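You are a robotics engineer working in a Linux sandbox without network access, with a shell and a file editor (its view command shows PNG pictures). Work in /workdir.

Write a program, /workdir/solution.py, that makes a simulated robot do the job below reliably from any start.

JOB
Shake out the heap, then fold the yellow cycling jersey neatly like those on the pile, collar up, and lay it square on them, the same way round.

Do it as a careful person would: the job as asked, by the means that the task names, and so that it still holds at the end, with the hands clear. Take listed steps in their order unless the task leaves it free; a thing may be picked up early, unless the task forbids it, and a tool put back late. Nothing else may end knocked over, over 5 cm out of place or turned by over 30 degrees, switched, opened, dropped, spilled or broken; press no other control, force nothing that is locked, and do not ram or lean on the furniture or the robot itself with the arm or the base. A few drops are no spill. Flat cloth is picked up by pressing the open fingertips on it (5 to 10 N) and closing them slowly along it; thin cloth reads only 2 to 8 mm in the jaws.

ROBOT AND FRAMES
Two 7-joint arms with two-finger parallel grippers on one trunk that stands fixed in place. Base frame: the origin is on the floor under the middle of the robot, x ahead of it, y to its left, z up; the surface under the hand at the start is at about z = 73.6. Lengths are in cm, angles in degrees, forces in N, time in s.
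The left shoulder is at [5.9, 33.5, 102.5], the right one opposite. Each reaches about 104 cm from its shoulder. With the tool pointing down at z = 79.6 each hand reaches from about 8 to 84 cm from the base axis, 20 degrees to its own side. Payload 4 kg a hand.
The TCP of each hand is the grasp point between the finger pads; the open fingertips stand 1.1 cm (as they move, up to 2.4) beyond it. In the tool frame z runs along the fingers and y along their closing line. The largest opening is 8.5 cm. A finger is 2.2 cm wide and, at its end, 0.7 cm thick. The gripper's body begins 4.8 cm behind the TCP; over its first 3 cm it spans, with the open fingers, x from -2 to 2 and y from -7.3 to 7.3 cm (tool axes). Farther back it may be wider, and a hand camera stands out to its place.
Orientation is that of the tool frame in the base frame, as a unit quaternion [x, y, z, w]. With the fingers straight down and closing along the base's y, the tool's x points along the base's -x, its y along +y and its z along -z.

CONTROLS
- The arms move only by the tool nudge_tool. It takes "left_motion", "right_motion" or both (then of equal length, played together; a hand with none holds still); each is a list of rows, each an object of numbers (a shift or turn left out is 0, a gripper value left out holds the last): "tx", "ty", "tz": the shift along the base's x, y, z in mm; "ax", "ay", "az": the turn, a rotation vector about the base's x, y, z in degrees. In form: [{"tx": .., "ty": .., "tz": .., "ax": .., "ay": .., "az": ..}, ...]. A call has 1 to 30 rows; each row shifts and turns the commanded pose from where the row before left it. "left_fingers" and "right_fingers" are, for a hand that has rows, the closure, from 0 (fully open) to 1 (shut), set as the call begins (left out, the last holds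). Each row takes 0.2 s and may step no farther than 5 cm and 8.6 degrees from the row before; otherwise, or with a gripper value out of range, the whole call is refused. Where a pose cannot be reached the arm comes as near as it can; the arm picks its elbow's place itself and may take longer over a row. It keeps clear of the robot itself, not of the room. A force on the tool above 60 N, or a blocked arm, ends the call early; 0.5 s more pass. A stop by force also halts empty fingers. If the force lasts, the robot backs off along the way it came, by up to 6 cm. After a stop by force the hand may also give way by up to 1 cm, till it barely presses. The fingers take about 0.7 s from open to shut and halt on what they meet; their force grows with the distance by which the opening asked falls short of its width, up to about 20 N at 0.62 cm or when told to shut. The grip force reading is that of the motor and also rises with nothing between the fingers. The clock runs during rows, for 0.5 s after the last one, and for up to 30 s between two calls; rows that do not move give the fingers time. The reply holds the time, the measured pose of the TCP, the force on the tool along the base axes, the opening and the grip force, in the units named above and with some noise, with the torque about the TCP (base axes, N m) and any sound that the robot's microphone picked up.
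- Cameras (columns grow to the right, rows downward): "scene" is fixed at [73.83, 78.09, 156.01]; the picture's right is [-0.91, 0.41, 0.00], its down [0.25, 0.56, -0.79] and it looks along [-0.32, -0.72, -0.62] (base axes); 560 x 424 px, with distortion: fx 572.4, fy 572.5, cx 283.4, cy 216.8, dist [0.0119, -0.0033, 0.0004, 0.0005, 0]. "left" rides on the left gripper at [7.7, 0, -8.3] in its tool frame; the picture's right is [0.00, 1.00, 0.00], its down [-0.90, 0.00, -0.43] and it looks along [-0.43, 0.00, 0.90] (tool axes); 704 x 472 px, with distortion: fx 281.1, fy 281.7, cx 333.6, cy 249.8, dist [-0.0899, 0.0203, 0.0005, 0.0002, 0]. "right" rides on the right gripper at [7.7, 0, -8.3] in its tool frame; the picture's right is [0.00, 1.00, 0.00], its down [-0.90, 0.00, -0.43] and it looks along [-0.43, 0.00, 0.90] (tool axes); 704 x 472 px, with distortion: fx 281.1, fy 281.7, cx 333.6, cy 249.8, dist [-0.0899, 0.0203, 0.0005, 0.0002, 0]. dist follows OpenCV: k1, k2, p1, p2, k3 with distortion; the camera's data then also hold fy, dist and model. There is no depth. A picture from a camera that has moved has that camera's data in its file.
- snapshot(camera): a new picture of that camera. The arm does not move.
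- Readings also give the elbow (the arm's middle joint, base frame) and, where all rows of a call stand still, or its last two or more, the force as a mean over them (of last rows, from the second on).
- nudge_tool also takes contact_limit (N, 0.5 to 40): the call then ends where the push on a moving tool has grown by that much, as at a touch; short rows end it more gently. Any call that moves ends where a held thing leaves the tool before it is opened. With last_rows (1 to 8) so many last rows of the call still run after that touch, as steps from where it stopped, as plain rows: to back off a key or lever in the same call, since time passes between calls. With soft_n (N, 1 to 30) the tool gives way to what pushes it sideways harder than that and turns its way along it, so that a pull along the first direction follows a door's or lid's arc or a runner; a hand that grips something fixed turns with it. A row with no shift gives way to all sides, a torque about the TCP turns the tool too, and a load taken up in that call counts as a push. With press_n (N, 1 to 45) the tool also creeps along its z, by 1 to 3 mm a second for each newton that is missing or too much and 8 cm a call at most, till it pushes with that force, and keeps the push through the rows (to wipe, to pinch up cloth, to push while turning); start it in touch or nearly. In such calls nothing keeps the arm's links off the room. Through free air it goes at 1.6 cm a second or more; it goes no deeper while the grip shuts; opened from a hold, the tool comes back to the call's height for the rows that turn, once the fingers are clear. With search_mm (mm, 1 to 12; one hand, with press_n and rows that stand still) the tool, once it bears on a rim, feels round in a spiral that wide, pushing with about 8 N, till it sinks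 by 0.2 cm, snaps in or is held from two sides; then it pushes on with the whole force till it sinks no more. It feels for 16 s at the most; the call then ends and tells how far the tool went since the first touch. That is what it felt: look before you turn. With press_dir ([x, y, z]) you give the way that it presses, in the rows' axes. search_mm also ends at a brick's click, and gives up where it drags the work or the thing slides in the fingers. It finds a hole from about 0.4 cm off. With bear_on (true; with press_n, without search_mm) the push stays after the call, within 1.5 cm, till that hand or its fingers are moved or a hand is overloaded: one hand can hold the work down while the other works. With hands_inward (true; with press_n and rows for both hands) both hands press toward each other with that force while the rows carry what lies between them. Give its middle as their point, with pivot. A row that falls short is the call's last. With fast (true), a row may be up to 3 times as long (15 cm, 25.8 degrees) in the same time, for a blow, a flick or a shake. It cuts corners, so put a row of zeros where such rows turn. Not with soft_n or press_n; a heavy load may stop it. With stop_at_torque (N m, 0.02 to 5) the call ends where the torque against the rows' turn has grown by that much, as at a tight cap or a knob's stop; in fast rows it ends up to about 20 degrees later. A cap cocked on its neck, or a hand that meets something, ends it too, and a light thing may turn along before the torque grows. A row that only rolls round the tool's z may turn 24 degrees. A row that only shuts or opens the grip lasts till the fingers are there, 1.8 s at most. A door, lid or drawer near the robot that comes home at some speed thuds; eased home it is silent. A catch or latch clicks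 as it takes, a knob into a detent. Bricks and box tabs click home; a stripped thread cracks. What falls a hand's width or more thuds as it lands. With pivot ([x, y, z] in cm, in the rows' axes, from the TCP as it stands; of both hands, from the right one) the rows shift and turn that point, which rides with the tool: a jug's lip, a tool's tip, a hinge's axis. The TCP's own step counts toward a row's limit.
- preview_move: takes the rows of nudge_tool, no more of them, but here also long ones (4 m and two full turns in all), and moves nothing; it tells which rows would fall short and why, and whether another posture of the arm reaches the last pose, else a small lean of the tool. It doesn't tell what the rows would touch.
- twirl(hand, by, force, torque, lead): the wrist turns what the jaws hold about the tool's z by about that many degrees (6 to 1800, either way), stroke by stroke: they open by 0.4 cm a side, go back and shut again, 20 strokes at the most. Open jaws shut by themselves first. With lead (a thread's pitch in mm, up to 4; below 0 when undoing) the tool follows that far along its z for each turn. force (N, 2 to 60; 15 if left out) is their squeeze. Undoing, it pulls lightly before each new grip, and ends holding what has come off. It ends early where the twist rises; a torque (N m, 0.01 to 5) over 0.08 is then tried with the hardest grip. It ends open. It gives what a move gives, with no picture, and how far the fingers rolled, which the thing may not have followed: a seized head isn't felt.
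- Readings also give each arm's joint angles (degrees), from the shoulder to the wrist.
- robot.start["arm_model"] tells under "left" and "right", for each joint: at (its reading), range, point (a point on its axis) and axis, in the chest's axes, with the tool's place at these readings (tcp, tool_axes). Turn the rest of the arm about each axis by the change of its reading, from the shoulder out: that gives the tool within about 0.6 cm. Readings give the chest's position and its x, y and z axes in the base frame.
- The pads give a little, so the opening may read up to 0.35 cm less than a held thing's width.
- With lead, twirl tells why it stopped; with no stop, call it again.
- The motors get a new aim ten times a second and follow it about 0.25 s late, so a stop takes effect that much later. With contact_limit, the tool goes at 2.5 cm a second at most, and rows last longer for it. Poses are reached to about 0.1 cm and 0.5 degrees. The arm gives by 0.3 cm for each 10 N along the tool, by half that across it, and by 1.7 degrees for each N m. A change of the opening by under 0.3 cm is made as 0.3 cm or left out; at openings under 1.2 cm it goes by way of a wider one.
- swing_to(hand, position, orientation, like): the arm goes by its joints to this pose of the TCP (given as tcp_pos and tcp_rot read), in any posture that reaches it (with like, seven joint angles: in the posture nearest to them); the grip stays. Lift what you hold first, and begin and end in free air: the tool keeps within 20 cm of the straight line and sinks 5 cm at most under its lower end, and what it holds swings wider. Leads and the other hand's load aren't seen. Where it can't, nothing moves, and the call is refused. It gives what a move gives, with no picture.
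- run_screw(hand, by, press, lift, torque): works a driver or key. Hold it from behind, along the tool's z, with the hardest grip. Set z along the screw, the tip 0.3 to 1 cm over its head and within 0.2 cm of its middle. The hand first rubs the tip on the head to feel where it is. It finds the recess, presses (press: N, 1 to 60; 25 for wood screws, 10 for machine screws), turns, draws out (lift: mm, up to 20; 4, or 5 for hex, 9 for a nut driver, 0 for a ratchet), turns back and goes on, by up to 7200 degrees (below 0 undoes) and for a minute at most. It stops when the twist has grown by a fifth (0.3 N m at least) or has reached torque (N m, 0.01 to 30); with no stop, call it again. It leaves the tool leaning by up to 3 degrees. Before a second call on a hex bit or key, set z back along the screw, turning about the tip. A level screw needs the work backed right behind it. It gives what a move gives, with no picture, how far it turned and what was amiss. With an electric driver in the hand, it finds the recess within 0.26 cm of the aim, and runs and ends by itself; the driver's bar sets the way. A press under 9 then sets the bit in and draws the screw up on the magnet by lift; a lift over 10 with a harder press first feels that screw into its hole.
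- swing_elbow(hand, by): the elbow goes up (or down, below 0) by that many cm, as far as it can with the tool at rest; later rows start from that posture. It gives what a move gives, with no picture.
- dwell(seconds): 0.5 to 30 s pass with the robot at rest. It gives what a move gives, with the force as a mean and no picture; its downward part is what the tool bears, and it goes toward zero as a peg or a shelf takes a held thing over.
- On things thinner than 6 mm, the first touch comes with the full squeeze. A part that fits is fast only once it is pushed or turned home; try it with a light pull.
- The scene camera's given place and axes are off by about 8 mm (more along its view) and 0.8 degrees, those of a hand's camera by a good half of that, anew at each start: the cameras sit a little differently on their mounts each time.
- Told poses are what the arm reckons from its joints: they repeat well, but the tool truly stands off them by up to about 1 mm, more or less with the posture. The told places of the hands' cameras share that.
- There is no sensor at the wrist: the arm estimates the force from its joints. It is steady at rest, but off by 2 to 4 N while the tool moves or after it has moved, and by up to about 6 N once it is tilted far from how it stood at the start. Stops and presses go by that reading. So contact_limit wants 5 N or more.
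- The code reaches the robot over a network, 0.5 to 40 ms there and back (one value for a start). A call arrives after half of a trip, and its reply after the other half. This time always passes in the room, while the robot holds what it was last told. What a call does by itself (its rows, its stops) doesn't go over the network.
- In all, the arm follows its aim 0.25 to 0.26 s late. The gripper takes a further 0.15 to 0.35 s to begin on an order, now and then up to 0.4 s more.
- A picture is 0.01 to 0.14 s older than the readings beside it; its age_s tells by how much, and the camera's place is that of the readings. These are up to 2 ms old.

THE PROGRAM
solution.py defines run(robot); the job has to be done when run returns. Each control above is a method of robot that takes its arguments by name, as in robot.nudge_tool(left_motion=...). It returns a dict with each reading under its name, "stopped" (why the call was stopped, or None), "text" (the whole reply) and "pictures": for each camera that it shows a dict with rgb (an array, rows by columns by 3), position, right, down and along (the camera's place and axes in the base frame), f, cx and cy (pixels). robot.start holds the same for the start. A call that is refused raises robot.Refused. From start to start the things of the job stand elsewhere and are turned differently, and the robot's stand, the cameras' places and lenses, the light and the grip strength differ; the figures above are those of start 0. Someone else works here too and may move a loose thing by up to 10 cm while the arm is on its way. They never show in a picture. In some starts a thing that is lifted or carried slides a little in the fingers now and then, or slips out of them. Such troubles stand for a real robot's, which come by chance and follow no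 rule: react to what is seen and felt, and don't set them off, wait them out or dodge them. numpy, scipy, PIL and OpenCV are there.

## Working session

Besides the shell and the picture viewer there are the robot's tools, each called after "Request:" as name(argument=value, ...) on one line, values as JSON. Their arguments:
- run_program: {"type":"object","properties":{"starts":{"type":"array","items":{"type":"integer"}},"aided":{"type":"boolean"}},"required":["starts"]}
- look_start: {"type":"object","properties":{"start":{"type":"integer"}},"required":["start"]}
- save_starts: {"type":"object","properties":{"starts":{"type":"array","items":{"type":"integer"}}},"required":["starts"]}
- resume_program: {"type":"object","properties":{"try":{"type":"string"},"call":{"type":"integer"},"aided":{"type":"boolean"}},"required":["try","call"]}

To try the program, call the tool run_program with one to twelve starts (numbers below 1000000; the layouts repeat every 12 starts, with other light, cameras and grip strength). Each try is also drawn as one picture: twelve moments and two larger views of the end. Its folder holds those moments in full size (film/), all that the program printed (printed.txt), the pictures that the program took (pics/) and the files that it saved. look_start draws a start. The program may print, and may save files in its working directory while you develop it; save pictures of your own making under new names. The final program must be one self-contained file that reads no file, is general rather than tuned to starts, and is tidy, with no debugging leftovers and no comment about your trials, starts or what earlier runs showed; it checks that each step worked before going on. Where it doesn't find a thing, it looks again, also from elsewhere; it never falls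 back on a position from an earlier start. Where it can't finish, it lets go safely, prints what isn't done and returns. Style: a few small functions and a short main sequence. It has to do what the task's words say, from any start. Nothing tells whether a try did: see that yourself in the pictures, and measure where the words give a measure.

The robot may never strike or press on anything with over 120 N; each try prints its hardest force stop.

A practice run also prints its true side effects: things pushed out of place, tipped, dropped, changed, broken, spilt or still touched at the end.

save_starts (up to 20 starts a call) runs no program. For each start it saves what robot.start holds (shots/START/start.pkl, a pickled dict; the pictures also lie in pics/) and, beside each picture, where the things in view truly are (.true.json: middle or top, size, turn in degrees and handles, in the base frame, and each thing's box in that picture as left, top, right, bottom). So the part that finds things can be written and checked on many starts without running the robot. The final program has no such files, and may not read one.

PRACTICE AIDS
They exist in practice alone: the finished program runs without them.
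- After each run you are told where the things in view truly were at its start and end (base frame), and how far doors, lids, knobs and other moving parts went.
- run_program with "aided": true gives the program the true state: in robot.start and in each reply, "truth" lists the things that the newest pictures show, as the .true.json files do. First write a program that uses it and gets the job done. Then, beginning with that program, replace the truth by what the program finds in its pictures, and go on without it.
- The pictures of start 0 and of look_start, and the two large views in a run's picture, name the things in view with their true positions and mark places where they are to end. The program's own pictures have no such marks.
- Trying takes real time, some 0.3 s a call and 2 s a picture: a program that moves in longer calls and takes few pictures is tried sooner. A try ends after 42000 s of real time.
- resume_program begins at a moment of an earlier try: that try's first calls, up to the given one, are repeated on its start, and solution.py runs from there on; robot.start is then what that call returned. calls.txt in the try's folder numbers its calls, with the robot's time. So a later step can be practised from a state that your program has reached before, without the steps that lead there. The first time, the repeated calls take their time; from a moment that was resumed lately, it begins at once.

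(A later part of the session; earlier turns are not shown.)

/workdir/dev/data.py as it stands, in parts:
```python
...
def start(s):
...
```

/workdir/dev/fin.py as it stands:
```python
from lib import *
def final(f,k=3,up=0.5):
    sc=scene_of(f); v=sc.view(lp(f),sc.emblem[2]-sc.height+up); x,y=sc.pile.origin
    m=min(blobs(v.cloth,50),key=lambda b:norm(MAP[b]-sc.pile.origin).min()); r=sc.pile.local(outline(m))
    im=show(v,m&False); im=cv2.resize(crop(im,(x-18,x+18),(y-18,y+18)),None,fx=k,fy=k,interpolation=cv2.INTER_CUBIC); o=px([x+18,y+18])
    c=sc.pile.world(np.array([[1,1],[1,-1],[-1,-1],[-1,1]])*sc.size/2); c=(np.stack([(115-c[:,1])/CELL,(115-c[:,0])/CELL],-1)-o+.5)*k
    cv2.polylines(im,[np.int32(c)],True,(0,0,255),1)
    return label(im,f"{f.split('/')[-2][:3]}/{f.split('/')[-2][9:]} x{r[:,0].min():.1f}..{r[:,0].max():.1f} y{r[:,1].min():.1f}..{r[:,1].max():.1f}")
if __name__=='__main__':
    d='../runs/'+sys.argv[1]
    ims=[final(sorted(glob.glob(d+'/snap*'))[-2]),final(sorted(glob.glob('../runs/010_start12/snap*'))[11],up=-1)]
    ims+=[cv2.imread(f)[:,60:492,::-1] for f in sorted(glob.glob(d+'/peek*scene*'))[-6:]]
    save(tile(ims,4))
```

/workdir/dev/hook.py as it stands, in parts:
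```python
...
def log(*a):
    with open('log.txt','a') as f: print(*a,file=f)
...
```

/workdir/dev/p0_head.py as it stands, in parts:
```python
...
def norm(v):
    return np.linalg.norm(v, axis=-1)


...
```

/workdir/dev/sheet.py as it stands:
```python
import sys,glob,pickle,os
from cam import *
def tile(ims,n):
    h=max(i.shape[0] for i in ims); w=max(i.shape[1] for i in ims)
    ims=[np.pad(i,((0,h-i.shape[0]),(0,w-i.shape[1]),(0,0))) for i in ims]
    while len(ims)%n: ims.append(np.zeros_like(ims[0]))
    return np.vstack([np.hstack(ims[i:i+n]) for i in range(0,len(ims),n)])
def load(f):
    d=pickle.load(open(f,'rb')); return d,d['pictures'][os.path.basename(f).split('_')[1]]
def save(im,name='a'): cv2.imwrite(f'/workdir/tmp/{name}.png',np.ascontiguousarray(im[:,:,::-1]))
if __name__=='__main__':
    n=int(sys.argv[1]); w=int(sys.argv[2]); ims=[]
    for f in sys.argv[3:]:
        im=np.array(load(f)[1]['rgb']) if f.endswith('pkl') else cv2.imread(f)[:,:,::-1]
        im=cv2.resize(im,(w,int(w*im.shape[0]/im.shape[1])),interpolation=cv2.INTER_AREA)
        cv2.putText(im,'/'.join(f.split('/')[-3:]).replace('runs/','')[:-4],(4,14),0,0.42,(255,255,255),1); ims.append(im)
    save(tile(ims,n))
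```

View /workdir/tmp/a.png

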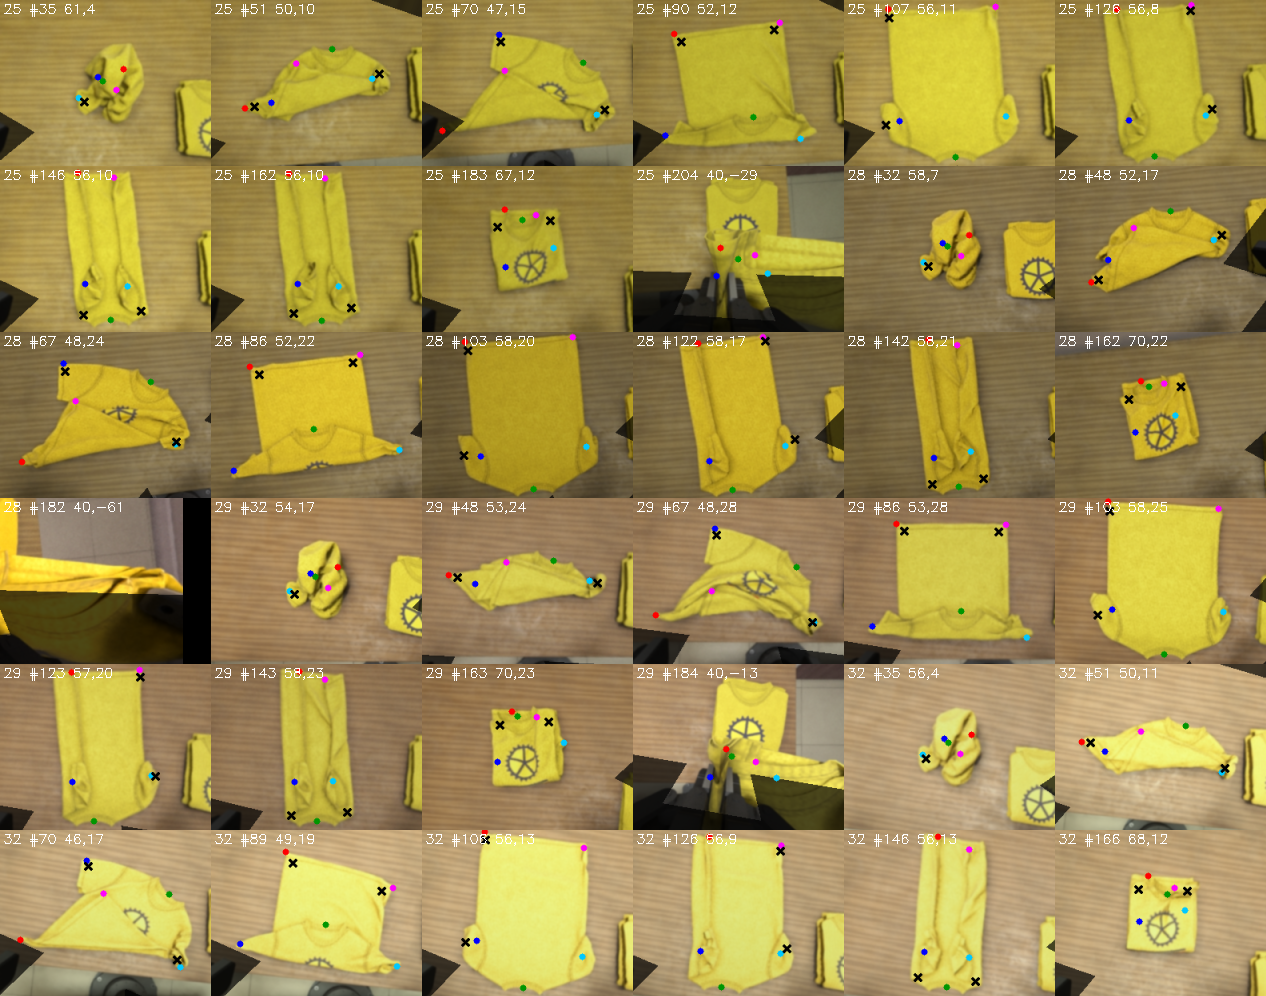

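```bash
cd /workdir/dev; for s in 25 28 29 32; do grep "snap left\|^> [a-z_]* " ../runs/016_start$s/log.txt | grep -v "plan\|pull" | awk '{ if ($1==">") printf "%s ", $2; else printf "%s:%s:%s ", $1,$(NF-1),$NF }'; echo; done; python3 - <<'E'
import pickle,glob,json
f=sorted(glob.glob('/workdir/runs/016_start32/snap*'))
r=pickle.load(open([x for x in f if 'snap106' in x][0],'rb')); print(json.dumps(r['truth'])[:2500])
r=pickle.load(open(f[-1],'rb')); print(json.dumps(r['truth'])[:2500])
E
cat lib.py looks.py ends.py
```

```text
#3:0.17,:84.3) #11:0.17,:84.3) #13:0.17,:84.3) #15:0.17,:84.3) #19:0.17,:84.3) spread #34:0.17,:84.3) draw_out #38:0.17,:84.3) #50:0.34,:79.2) open_out #54:0.34,:79.2) #69:0.53,:78.2) open_out #73:0.53,:78.2) #89:0.73,:77.5) lies_flat lay_by_hem #93:0.73,:77.5) #106:0.9,:77.0) lies_flat side_way #111:0.9,:77.0) #125:0.72,:78.1) crease_error side_way #130:0.72,:78.1) #145:0.56,:78.2) crease_error fold_in_half #150:0.56,:78.2) #161:0.55,:78.3) #166:0.55,:78.3) #182:0.29,:78.5) packet_errors stack stack_way #186:0.29,:78.5) left_behind #200:0.22,:85.0) left_behind #203:0.14,:107.5) pile_errors 
#3:0.17,:83.6) #11:0.17,:83.6) #13:0.17,:83.6) #15:0.17,:83.6) #17:0.17,:83.6) spread #31:0.17,:83.6) draw_out #35:0.17,:83.6) #47:0.37,:78.2) open_out #51:0.37,:78.2) #66:0.56,:76.5) open_out #70:0.56,:76.5) #85:0.71,:76.0) lies_flat lay_by_hem #89:0.71,:76.0) #102:0.93,:76.9) lies_flat side_way #107:0.93,:76.9) #121:0.72,:76.7) crease_error side_way #126:0.72,:76.7) #141:0.52,:77.0) crease_error fold_in_half #146:0.52,:77.0) #161:0.28,:77.1) packet_errors stack stack_way #165:0.28,:77.1) left_behind #178:0.21,:83.8) left_behind #181:0.14,:105.4) pile_errors 
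#3:0.17,:84.9) #11:0.17,:84.9) #13:0.17,:84.9) #15:0.17,:84.9) #17:0.17,:84.9) spread #31:0.17,:84.9) draw_out #35:0.17,:84.9) #47:0.3,:80.8) open_out #51:0.3,:80.8) #66:0.49,:79.8) open_out #70:0.49,:79.8) #85:0.73,:78.5) lies_flat lay_by_hem #89:0.73,:78.5) #102:0.9,:78.3) lies_flat side_way #107:0.9,:78.3) #122:0.7,:78.3) crease_error side_way #127:0.7,:78.3) #142:0.53,:78.7) crease_error fold_in_half #147:0.53,:78.7) #162:0.28,:78.9) packet_errors stack stack_way #167:0.28,:78.9) left_behind #180:0.2,:85.5) left_behind #183:0.13,:107.9) pile_errors 
#3:0.17,:83.3) #11:0.17,:83.3) #13:0.17,:83.3) #15:0.17,:83.3) #19:0.17,:83.3) spread #34:0.17,:83.3) draw_out #38:0.17,:83.3) #50:0.31,:77.9) open_out #54:0.31,:77.9) #69:0.55,:77.0) open_out #73:0.55,:77.0) #88:0.64,:77.3) lies_flat lay_by_hem #92:0.64,:77.3) #105:0.89,:77.2) lies_flat side_way #110:0.89,:77.2) #125:0.73,:76.7) crease_error side_way #130:0.73,:76.7) #145:0.54,:76.6) crease_error fold_in_half #150:0.54,:76.6) #165:0.28,:78.2) packet_errors stack stack_way #170:0.28,:78.2) left_behind #183:0.2,:84.8) left_behind #186:0.13,:107.0) pile_errors 
[{"name": "yellow cycling jersey", "centre": [54.6, 12.3, 73.6], "corners": [[42.1, 32.7, 73.8], [37.3, -6.1, 73.7], [77.9, -5.1, 73.9], [81.9, 26.3, 73.2]], "top_z": 77.2, "own_corners": [[81.9, 26.3, 73.2], [76.8, -4.6, 73.2], [43.0, -4.0, 73.1], [47.8, 29.0, 73.8]], "lies_open": 0.89, "neck": [33.2, 14.5, 73.2]}]
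[{"name": "yellow cycling jersey", "centre": [42.6, -25.8, 78.8], "corners": [[32.7, -14.4, 79.0], [32.7, -35.4, 79.5], [51.6, -36.2, 80.3], [54.5, -18.0, 77.4]], "top_z": 81.8, "own_corners": [[53.9, -21.1, 78.9], [49.8, -29.9, 78.1], [43.3, -34.4, 79.6], [42.6, -18.4, 78.1]], "lies_open": 0.26, "neck": [51.3, -28.1, 77.8]}, {"name": "folded yellow jersey", "centre": [43.0, -25.5, 76.1], "size": [21.5, 24.4, 2.1], "yaw": -94.0, "tilt": 0, "foot_top_z": [75.1, 77.2]}, {"name": "folded yellow jersey", "centre": [44.0, -25.0, 74.0], "size": [21.5, 24.4, 2.1], "yaw": -97.0, "tilt": 0, "foot_top_z": [72.9, 75.2]}]
import os,glob,pickle,json,sys,time
for f in sorted(glob.glob('/workdir/dev/p[0-9]_*.py')): exec(compile(open(f).read(),f,'exec'))
from sheet import tile,save
def lp(f):
    d=pickle.load(open(f,'rb')); h=os.path.basename(f).split('_')[1]
    return take_picture(d,h)
def truth(s):
    import data
    return data.start(s%12)[1:]
def px(p): p=np.asarray(p); return np.stack([(115-p[...,1])/CELL,(115-p[...,0])/CELL],-1).round().astype(np.int32)
def show(v,*masks):
    im=np.uint8(np.clip(v.rgb,0,255)*np.where(v.seen,1,.3)[...,None]).copy()
    for m,c in zip(masks or (v.cloth,),((255,0,0),(0,0,255),(0,255,255),(255,255,255))):
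        cv2.drawContours(im,cv2.findContours(np.uint8(m),cv2.RETR_LIST,1)[0],-1,c,1)
    return im
def crop(im,x,y): a=px([x[1],y[1]]); b=px([x[0],y[0]]); return im[max(a[1],0):b[1],max(a[0],0):b[0]].copy()
def label(im,t): cv2.putText(im,str(t),(3,13),0,0.45,(255,255,255),1); return im
Z6=np.zeros(6)
_fj=Scene.find_jersey
def _fj2(s,p,a):
    r=_fj(s,p,a)
    if r: r.views=[s.view(q,a) for q in p]
    return r
def _memo(f):
    C={}
    def g(p,h,m):
        k=(id(p),h,m.tobytes())
        if k not in C:
            if len(C)>6: C.clear()
            C[k]=(p,f(p,h,m))
        return C[k][1]
    return g
top_view=_memo(top_view); Scene.find_jersey=_fj2
def scene_of(f):
    sc=Scene(None); sc.side=1
    for k,v in pickle.load(open(f,'rb'))['scene'].items():
        if isinstance(v,tuple) and isinstance(v[0],str): v=Frame(v[1],v[2]) if v[0]=='F' else np.unpackbits(v[1]).reshape(MAP.shape[:2])>0
        setattr(sc,k,v)
    return sc
"""looks.py RUN [starts] : one row per start, one fused top view per look"""
from lib import *
def pairs(d):
    fs=sorted(glob.glob(d+'/snap*.pkl')); n=lambda f:int(os.path.basename(f)[4:7])
    return [(a,b) for a,b in zip(fs,fs[1:]) if n(b)==n(a)+1 and '_left' in a and '_right' in b]
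def sights(d,above=0.7):
    for a,b in pairs(d):
        sc=scene_of(b)
        if sc.pile is None or lp(a).position[2]<sc.height+33: continue
        yield sc,sc.find_jersey([lp(a),lp(b)],above),b
if __name__=='__main__':
    run=sys.argv[1]; ds=sorted(glob.glob(f'../runs/{run}_start*'),key=lambda d:int(d.split('start')[1]))
    sl=eval('slice('+os.environ.get('SL','None')+')'); k=float(os.environ.get('K',.7)); cols=int(os.environ.get('C',2))
    if len(sys.argv)>2: ds=[d for d in ds if d.split('start')[1] in sys.argv[2:]]
    rows=[]
    for d in ds:
        ims=[]
        for sc,si,f in list(sights(d))[sl]:
            if si is None: continue
            p=MAP[si.mask]; x,y=(p.min(0)+p.max(0))/2; x=max(x,40)
            v=max(si.views,key=lambda v:v.seen[si.mask].sum())
            im=cv2.resize(crop(show(v,si.mask),(x-29,x+29),(y-32,y+32)),None,fx=k,fy=k,interpolation=cv2.INTER_AREA)
            ims.append(label(im,d.split('start')[1]+' #'+os.path.basename(f)[4:7]))
        if ims: rows.append(tile(ims,len(ims)))
    save(tile(rows,cols))
"""ends.py RUN [starts]: final top view and film end for each start"""
from lib import *
from fin import final
run=sys.argv[1]; ds=sorted(glob.glob(f'../runs/{run}_start*'),key=lambda d:int(d.split('start')[1])); ims=[]; S=int(os.environ.get('S',400))
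if len(sys.argv)>2: ds=[d for d in ds if d.split('start')[1] in sys.argv[2:]]
for d in ds:
    f=sorted(glob.glob(d+'/snap*'))[-1]; sc=scene_of(f); T=pickle.load(open(f,'rb')).get('truth') or []
    t=[t for t in T if 'neck' in t]; p=sorted([x for x in T if x['name'].startswith('folded')],key=lambda x:-x['centre'][2])
    if t:
        t=t[0]; fr=Frame(p[0]['centre'][:2],p[0]['yaw']+90) if p else sc.pile
        print(d[-7:],'corners',fr.local(np.array(t['corners'])[:,:2]).round(1).tolist(),'neck',fr.local(t['neck'][:2]).round(1),'top',round(t['top_z']-sc.height-4.2,1),t['lies_open'])
    ims.append(cv2.resize(final(f,up=1.5),(S,S),interpolation=cv2.INTER_AREA))
    im=cv2.imread(sorted(glob.glob(d+'/film/*'))[-1])[:,:,::-1]; r,g,b=np.moveaxis(im.astype(float),-1,0)
    m=ndimage.binary_opening((g-b>0.55*g)&(g>0.72*r)&(g>60),iterations=3); l,n=ndimage.label(m); c=ndimage.center_of_mass(l==np.argmax(np.bincount(l.ravel())[1:])+1) if n else (200,320)
    ims.append(cv2.resize(cv2.getRectSubPix(np.ascontiguousarray(im),(230,230),(c[1],c[0])),(S,S),interpolation=cv2.INTER_CUBIC))
save(tile(ims,int(os.environ.get('C',4))))
```

```bash
cd /workdir/dev; C=7 K=0.72 python3 lks.py 016 24 35 2>/dev/null; cp ../tmp/a.png ../tmp/b.png;  C=7 K=0.72 python3 lks.py 016 26:0:150 27:0:240 34:150:400 30:200:300 2>/dev/null
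```

```text
(no output)
```

View /workdir/tmp/b.png

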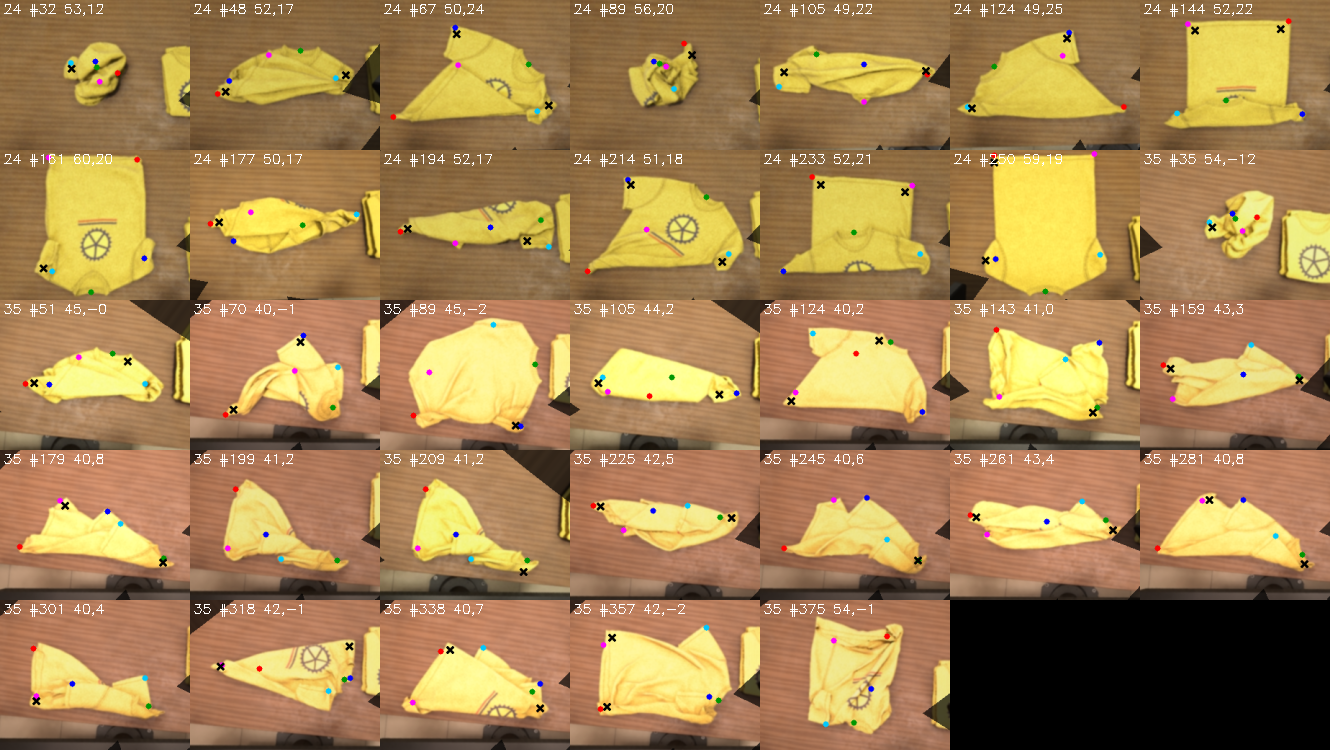

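View /workdir/tmp/a.png

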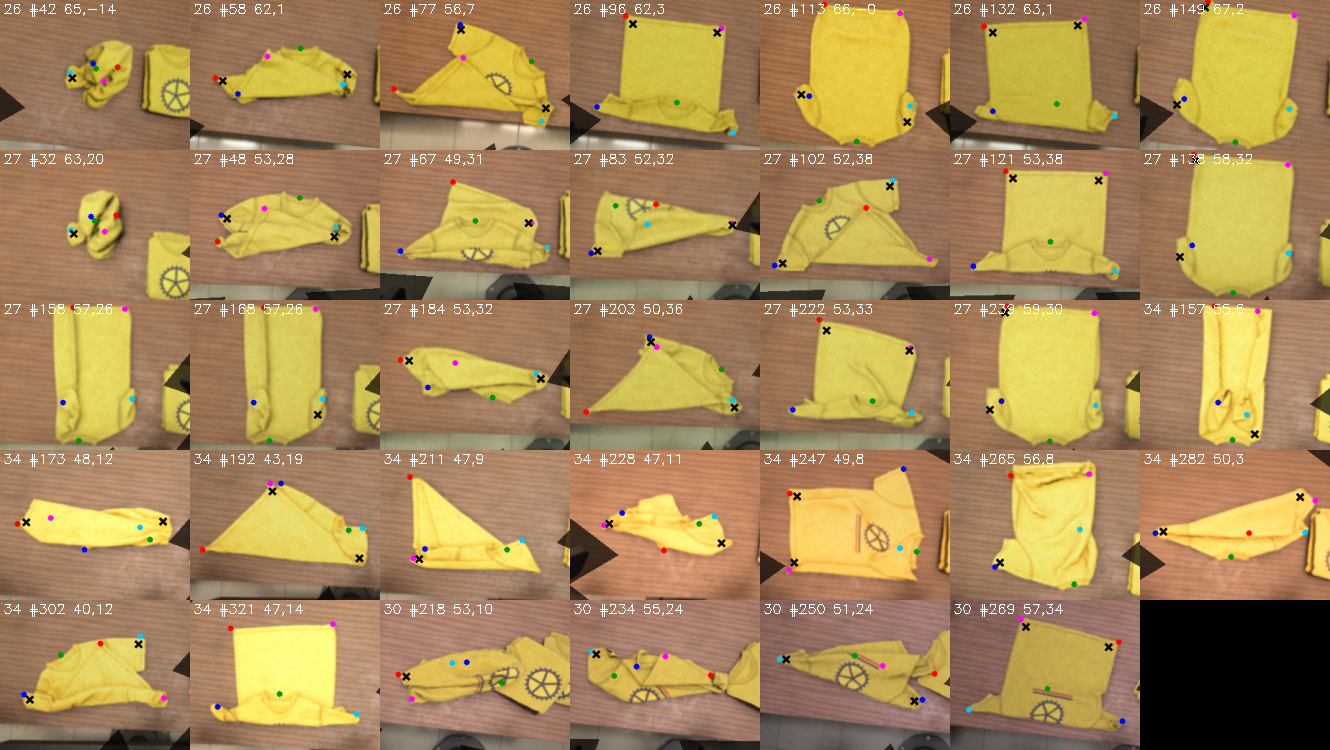

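```bash
cd /workdir/dev; cat > t18.py <<'E'
import re,glob,sys,numpy as np
for d in sorted(glob.glob(f'../runs/{sys.argv[1]}_start*')):
    t=open(d+'/log.txt').read(); out=[]
    for m in re.finditer(r'> pull_taut',t):
        P=lambda s:[(h,np.array(eval(p)),float(w)) for h,p,w in re.findall(r'(left|right): (\[.*?\]) w=([-\d.]+)',s)]
        b=P(t[:m.start()][-700:])[-2:]; seg=t[m.end():][:1200]; a=P(seg)[:3]; lim=re.search(r"contact_limit': ([\d.]+)",seg)[1]
        o=[x for x in b if x[0]!=a[0][0]][0]
        out.append(f"{np.linalg.norm(b[0][1]-b[1][1]):.0f}>{np.linalg.norm(a[0][1]-o[1]):.0f}{'s' if 'STOP' in seg.split(chr(10))[1] else ''}({b[0][2]},{b[1][2]})")
    if out: print(d[-7:],lim,*out)
E
python3 t18.py 016; cat pin.py; python3 pin.py 016 lay_by_hem | cut -c1-200
```

```text
start24 5 43>53(0.38,0.38) 41>48s(0.45,0.58) 50>55s(0.51,0.38) 42>46s(0.64,0.35) 43>49s(0.61,0.38) 42>49s(0.45,0.38)
start25 4 41>51(0.58,0.45) 40>45s(0.45,0.67)
start26 5 44>54(0.43,0.53) 42>48s(0.41,0.6) 40>44s(0.48,0.43)
start27 4 39>46s(0.34,0.46) 48>56s(0.42,0.49) 47>51s(0.49,0.34) 47>53s(0.34,0.61) 38>45s(0.42,0.68)
start28 5 42>52(0.6,0.36) 42>50s(0.36,0.65)
start29 4 44>48s(0.44,0.48) 42>48s(0.36,0.68)
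start30 5 42>52(0.4,0.52) 42>50s(0.44,0.6) 47>52s(0.44,0.44)
start31 4 41>50s(0.41,0.23) 38>42s(0.41,0.75)
start32 5 43>50s(0.48,0.7) 41>48s(0.35,0.67)
start33 4 40>50(0.41,0.19) 38>43s(0.36,0.72)
start34 5 43>47s(0.36,0.63) 40>46s(0.36,0.71) 48>57s(0.36,0.36) 39>42s(0.4,0.57) 40>43s(0.32,0.53) 49>56s(0.63,0.4) 43>49s(0.4,0.32)
start35 4 34>36s(0.43,0.37) 33>35s(0.37,0.4) 43>45s(0.47,0.47) 38>39s(0.43,0.4) 45>50s(0.53,0.43) 40>41s(0.31,0.47) 46>46s(0.43,0.47) 48>52s(0.43,0.53) 41>42s(0.37,0.53) 45>49s(0.43,0.37) 38>39s(0.28,0.65)
"""pin.py RUN [steps]: every pinch with its places and widths"""
import sys,glob,re
for d in sorted(glob.glob(f'../runs/{sys.argv[1]}_start*'),key=lambda d:int(d.split('start')[1])):
    L=open(d+'/log.txt').read().split('\n'); step=''; out=[]
    for i,l in enumerate(L):
        m=re.match(r'> (draw_out|open_out|lay_by_hem|side_way|fold_in_half|stack|\w+_way)',l)
        if m: step=m[1]
        if "fingers': 1.0" in l and (len(sys.argv)<3 or step in sys.argv[2:]):
            out.append(step[:4]+l.split()[0]+' '+' '.join(re.sub(r'.*(l|r)\w+: \[(\S+), (\S+), (\S+)\] w=(\S+).*',lambda m:f'{float(m[2]):.0f},{float(m[3]):.0f},{float(m[4]):.1f}:{m[5]}',x) for x in L[i+1:i+3] if x.startswith('      ')))
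    print(d.split('start')[1],' | '.join(out))
24 lay_#151 67,36,76.2:0.35 68,7,76.3:0.26 | lay_#240 67,33,76.2:0.29 64,4,76.2:0.29
25 lay_#97 65,29,76.7:0.45 69,1,76.8:0.45
26 lay_#103 80,14,76.8:0.24 77,-15,76.8:0.29 | lay_#139 78,19,76.7:0.31 80,-10,76.8:0.19
27 lay_#128 70,49,76.8:0.34 69,19,77.0:0.34 | lay_#229 68,43,76.8:0.3 61,14,77.0:0.34
28 lay_#93 65,40,76.0:0.39 69,11,76.2:0.36
29 lay_#93 69,42,77.4:0.52 69,13,77.5:0.4
30 lay_#93 73,33,76.3:0.4 68,5,76.4:0.33 | lay_#276 74,41,76.3:0.36 67,12,76.4:0.16
31 lay_#103 59,16,77.5:0.41 62,-12,77.6:0.43
32 lay_#96 65,26,75.6:0.35 56,-2,75.7:0.32
33 lay_#96 65,23,77.5:0.43 61,-7,77.5:0.36
34 lay_#96 60,21,76.1:0.32 54,-7,76.0:0.36 | lay_#255 59,28,76.1:0.32 36,29,76.2:0.44
35 lay_#365 56,16,77.6:0.31 31,18,77.6:0.37
```

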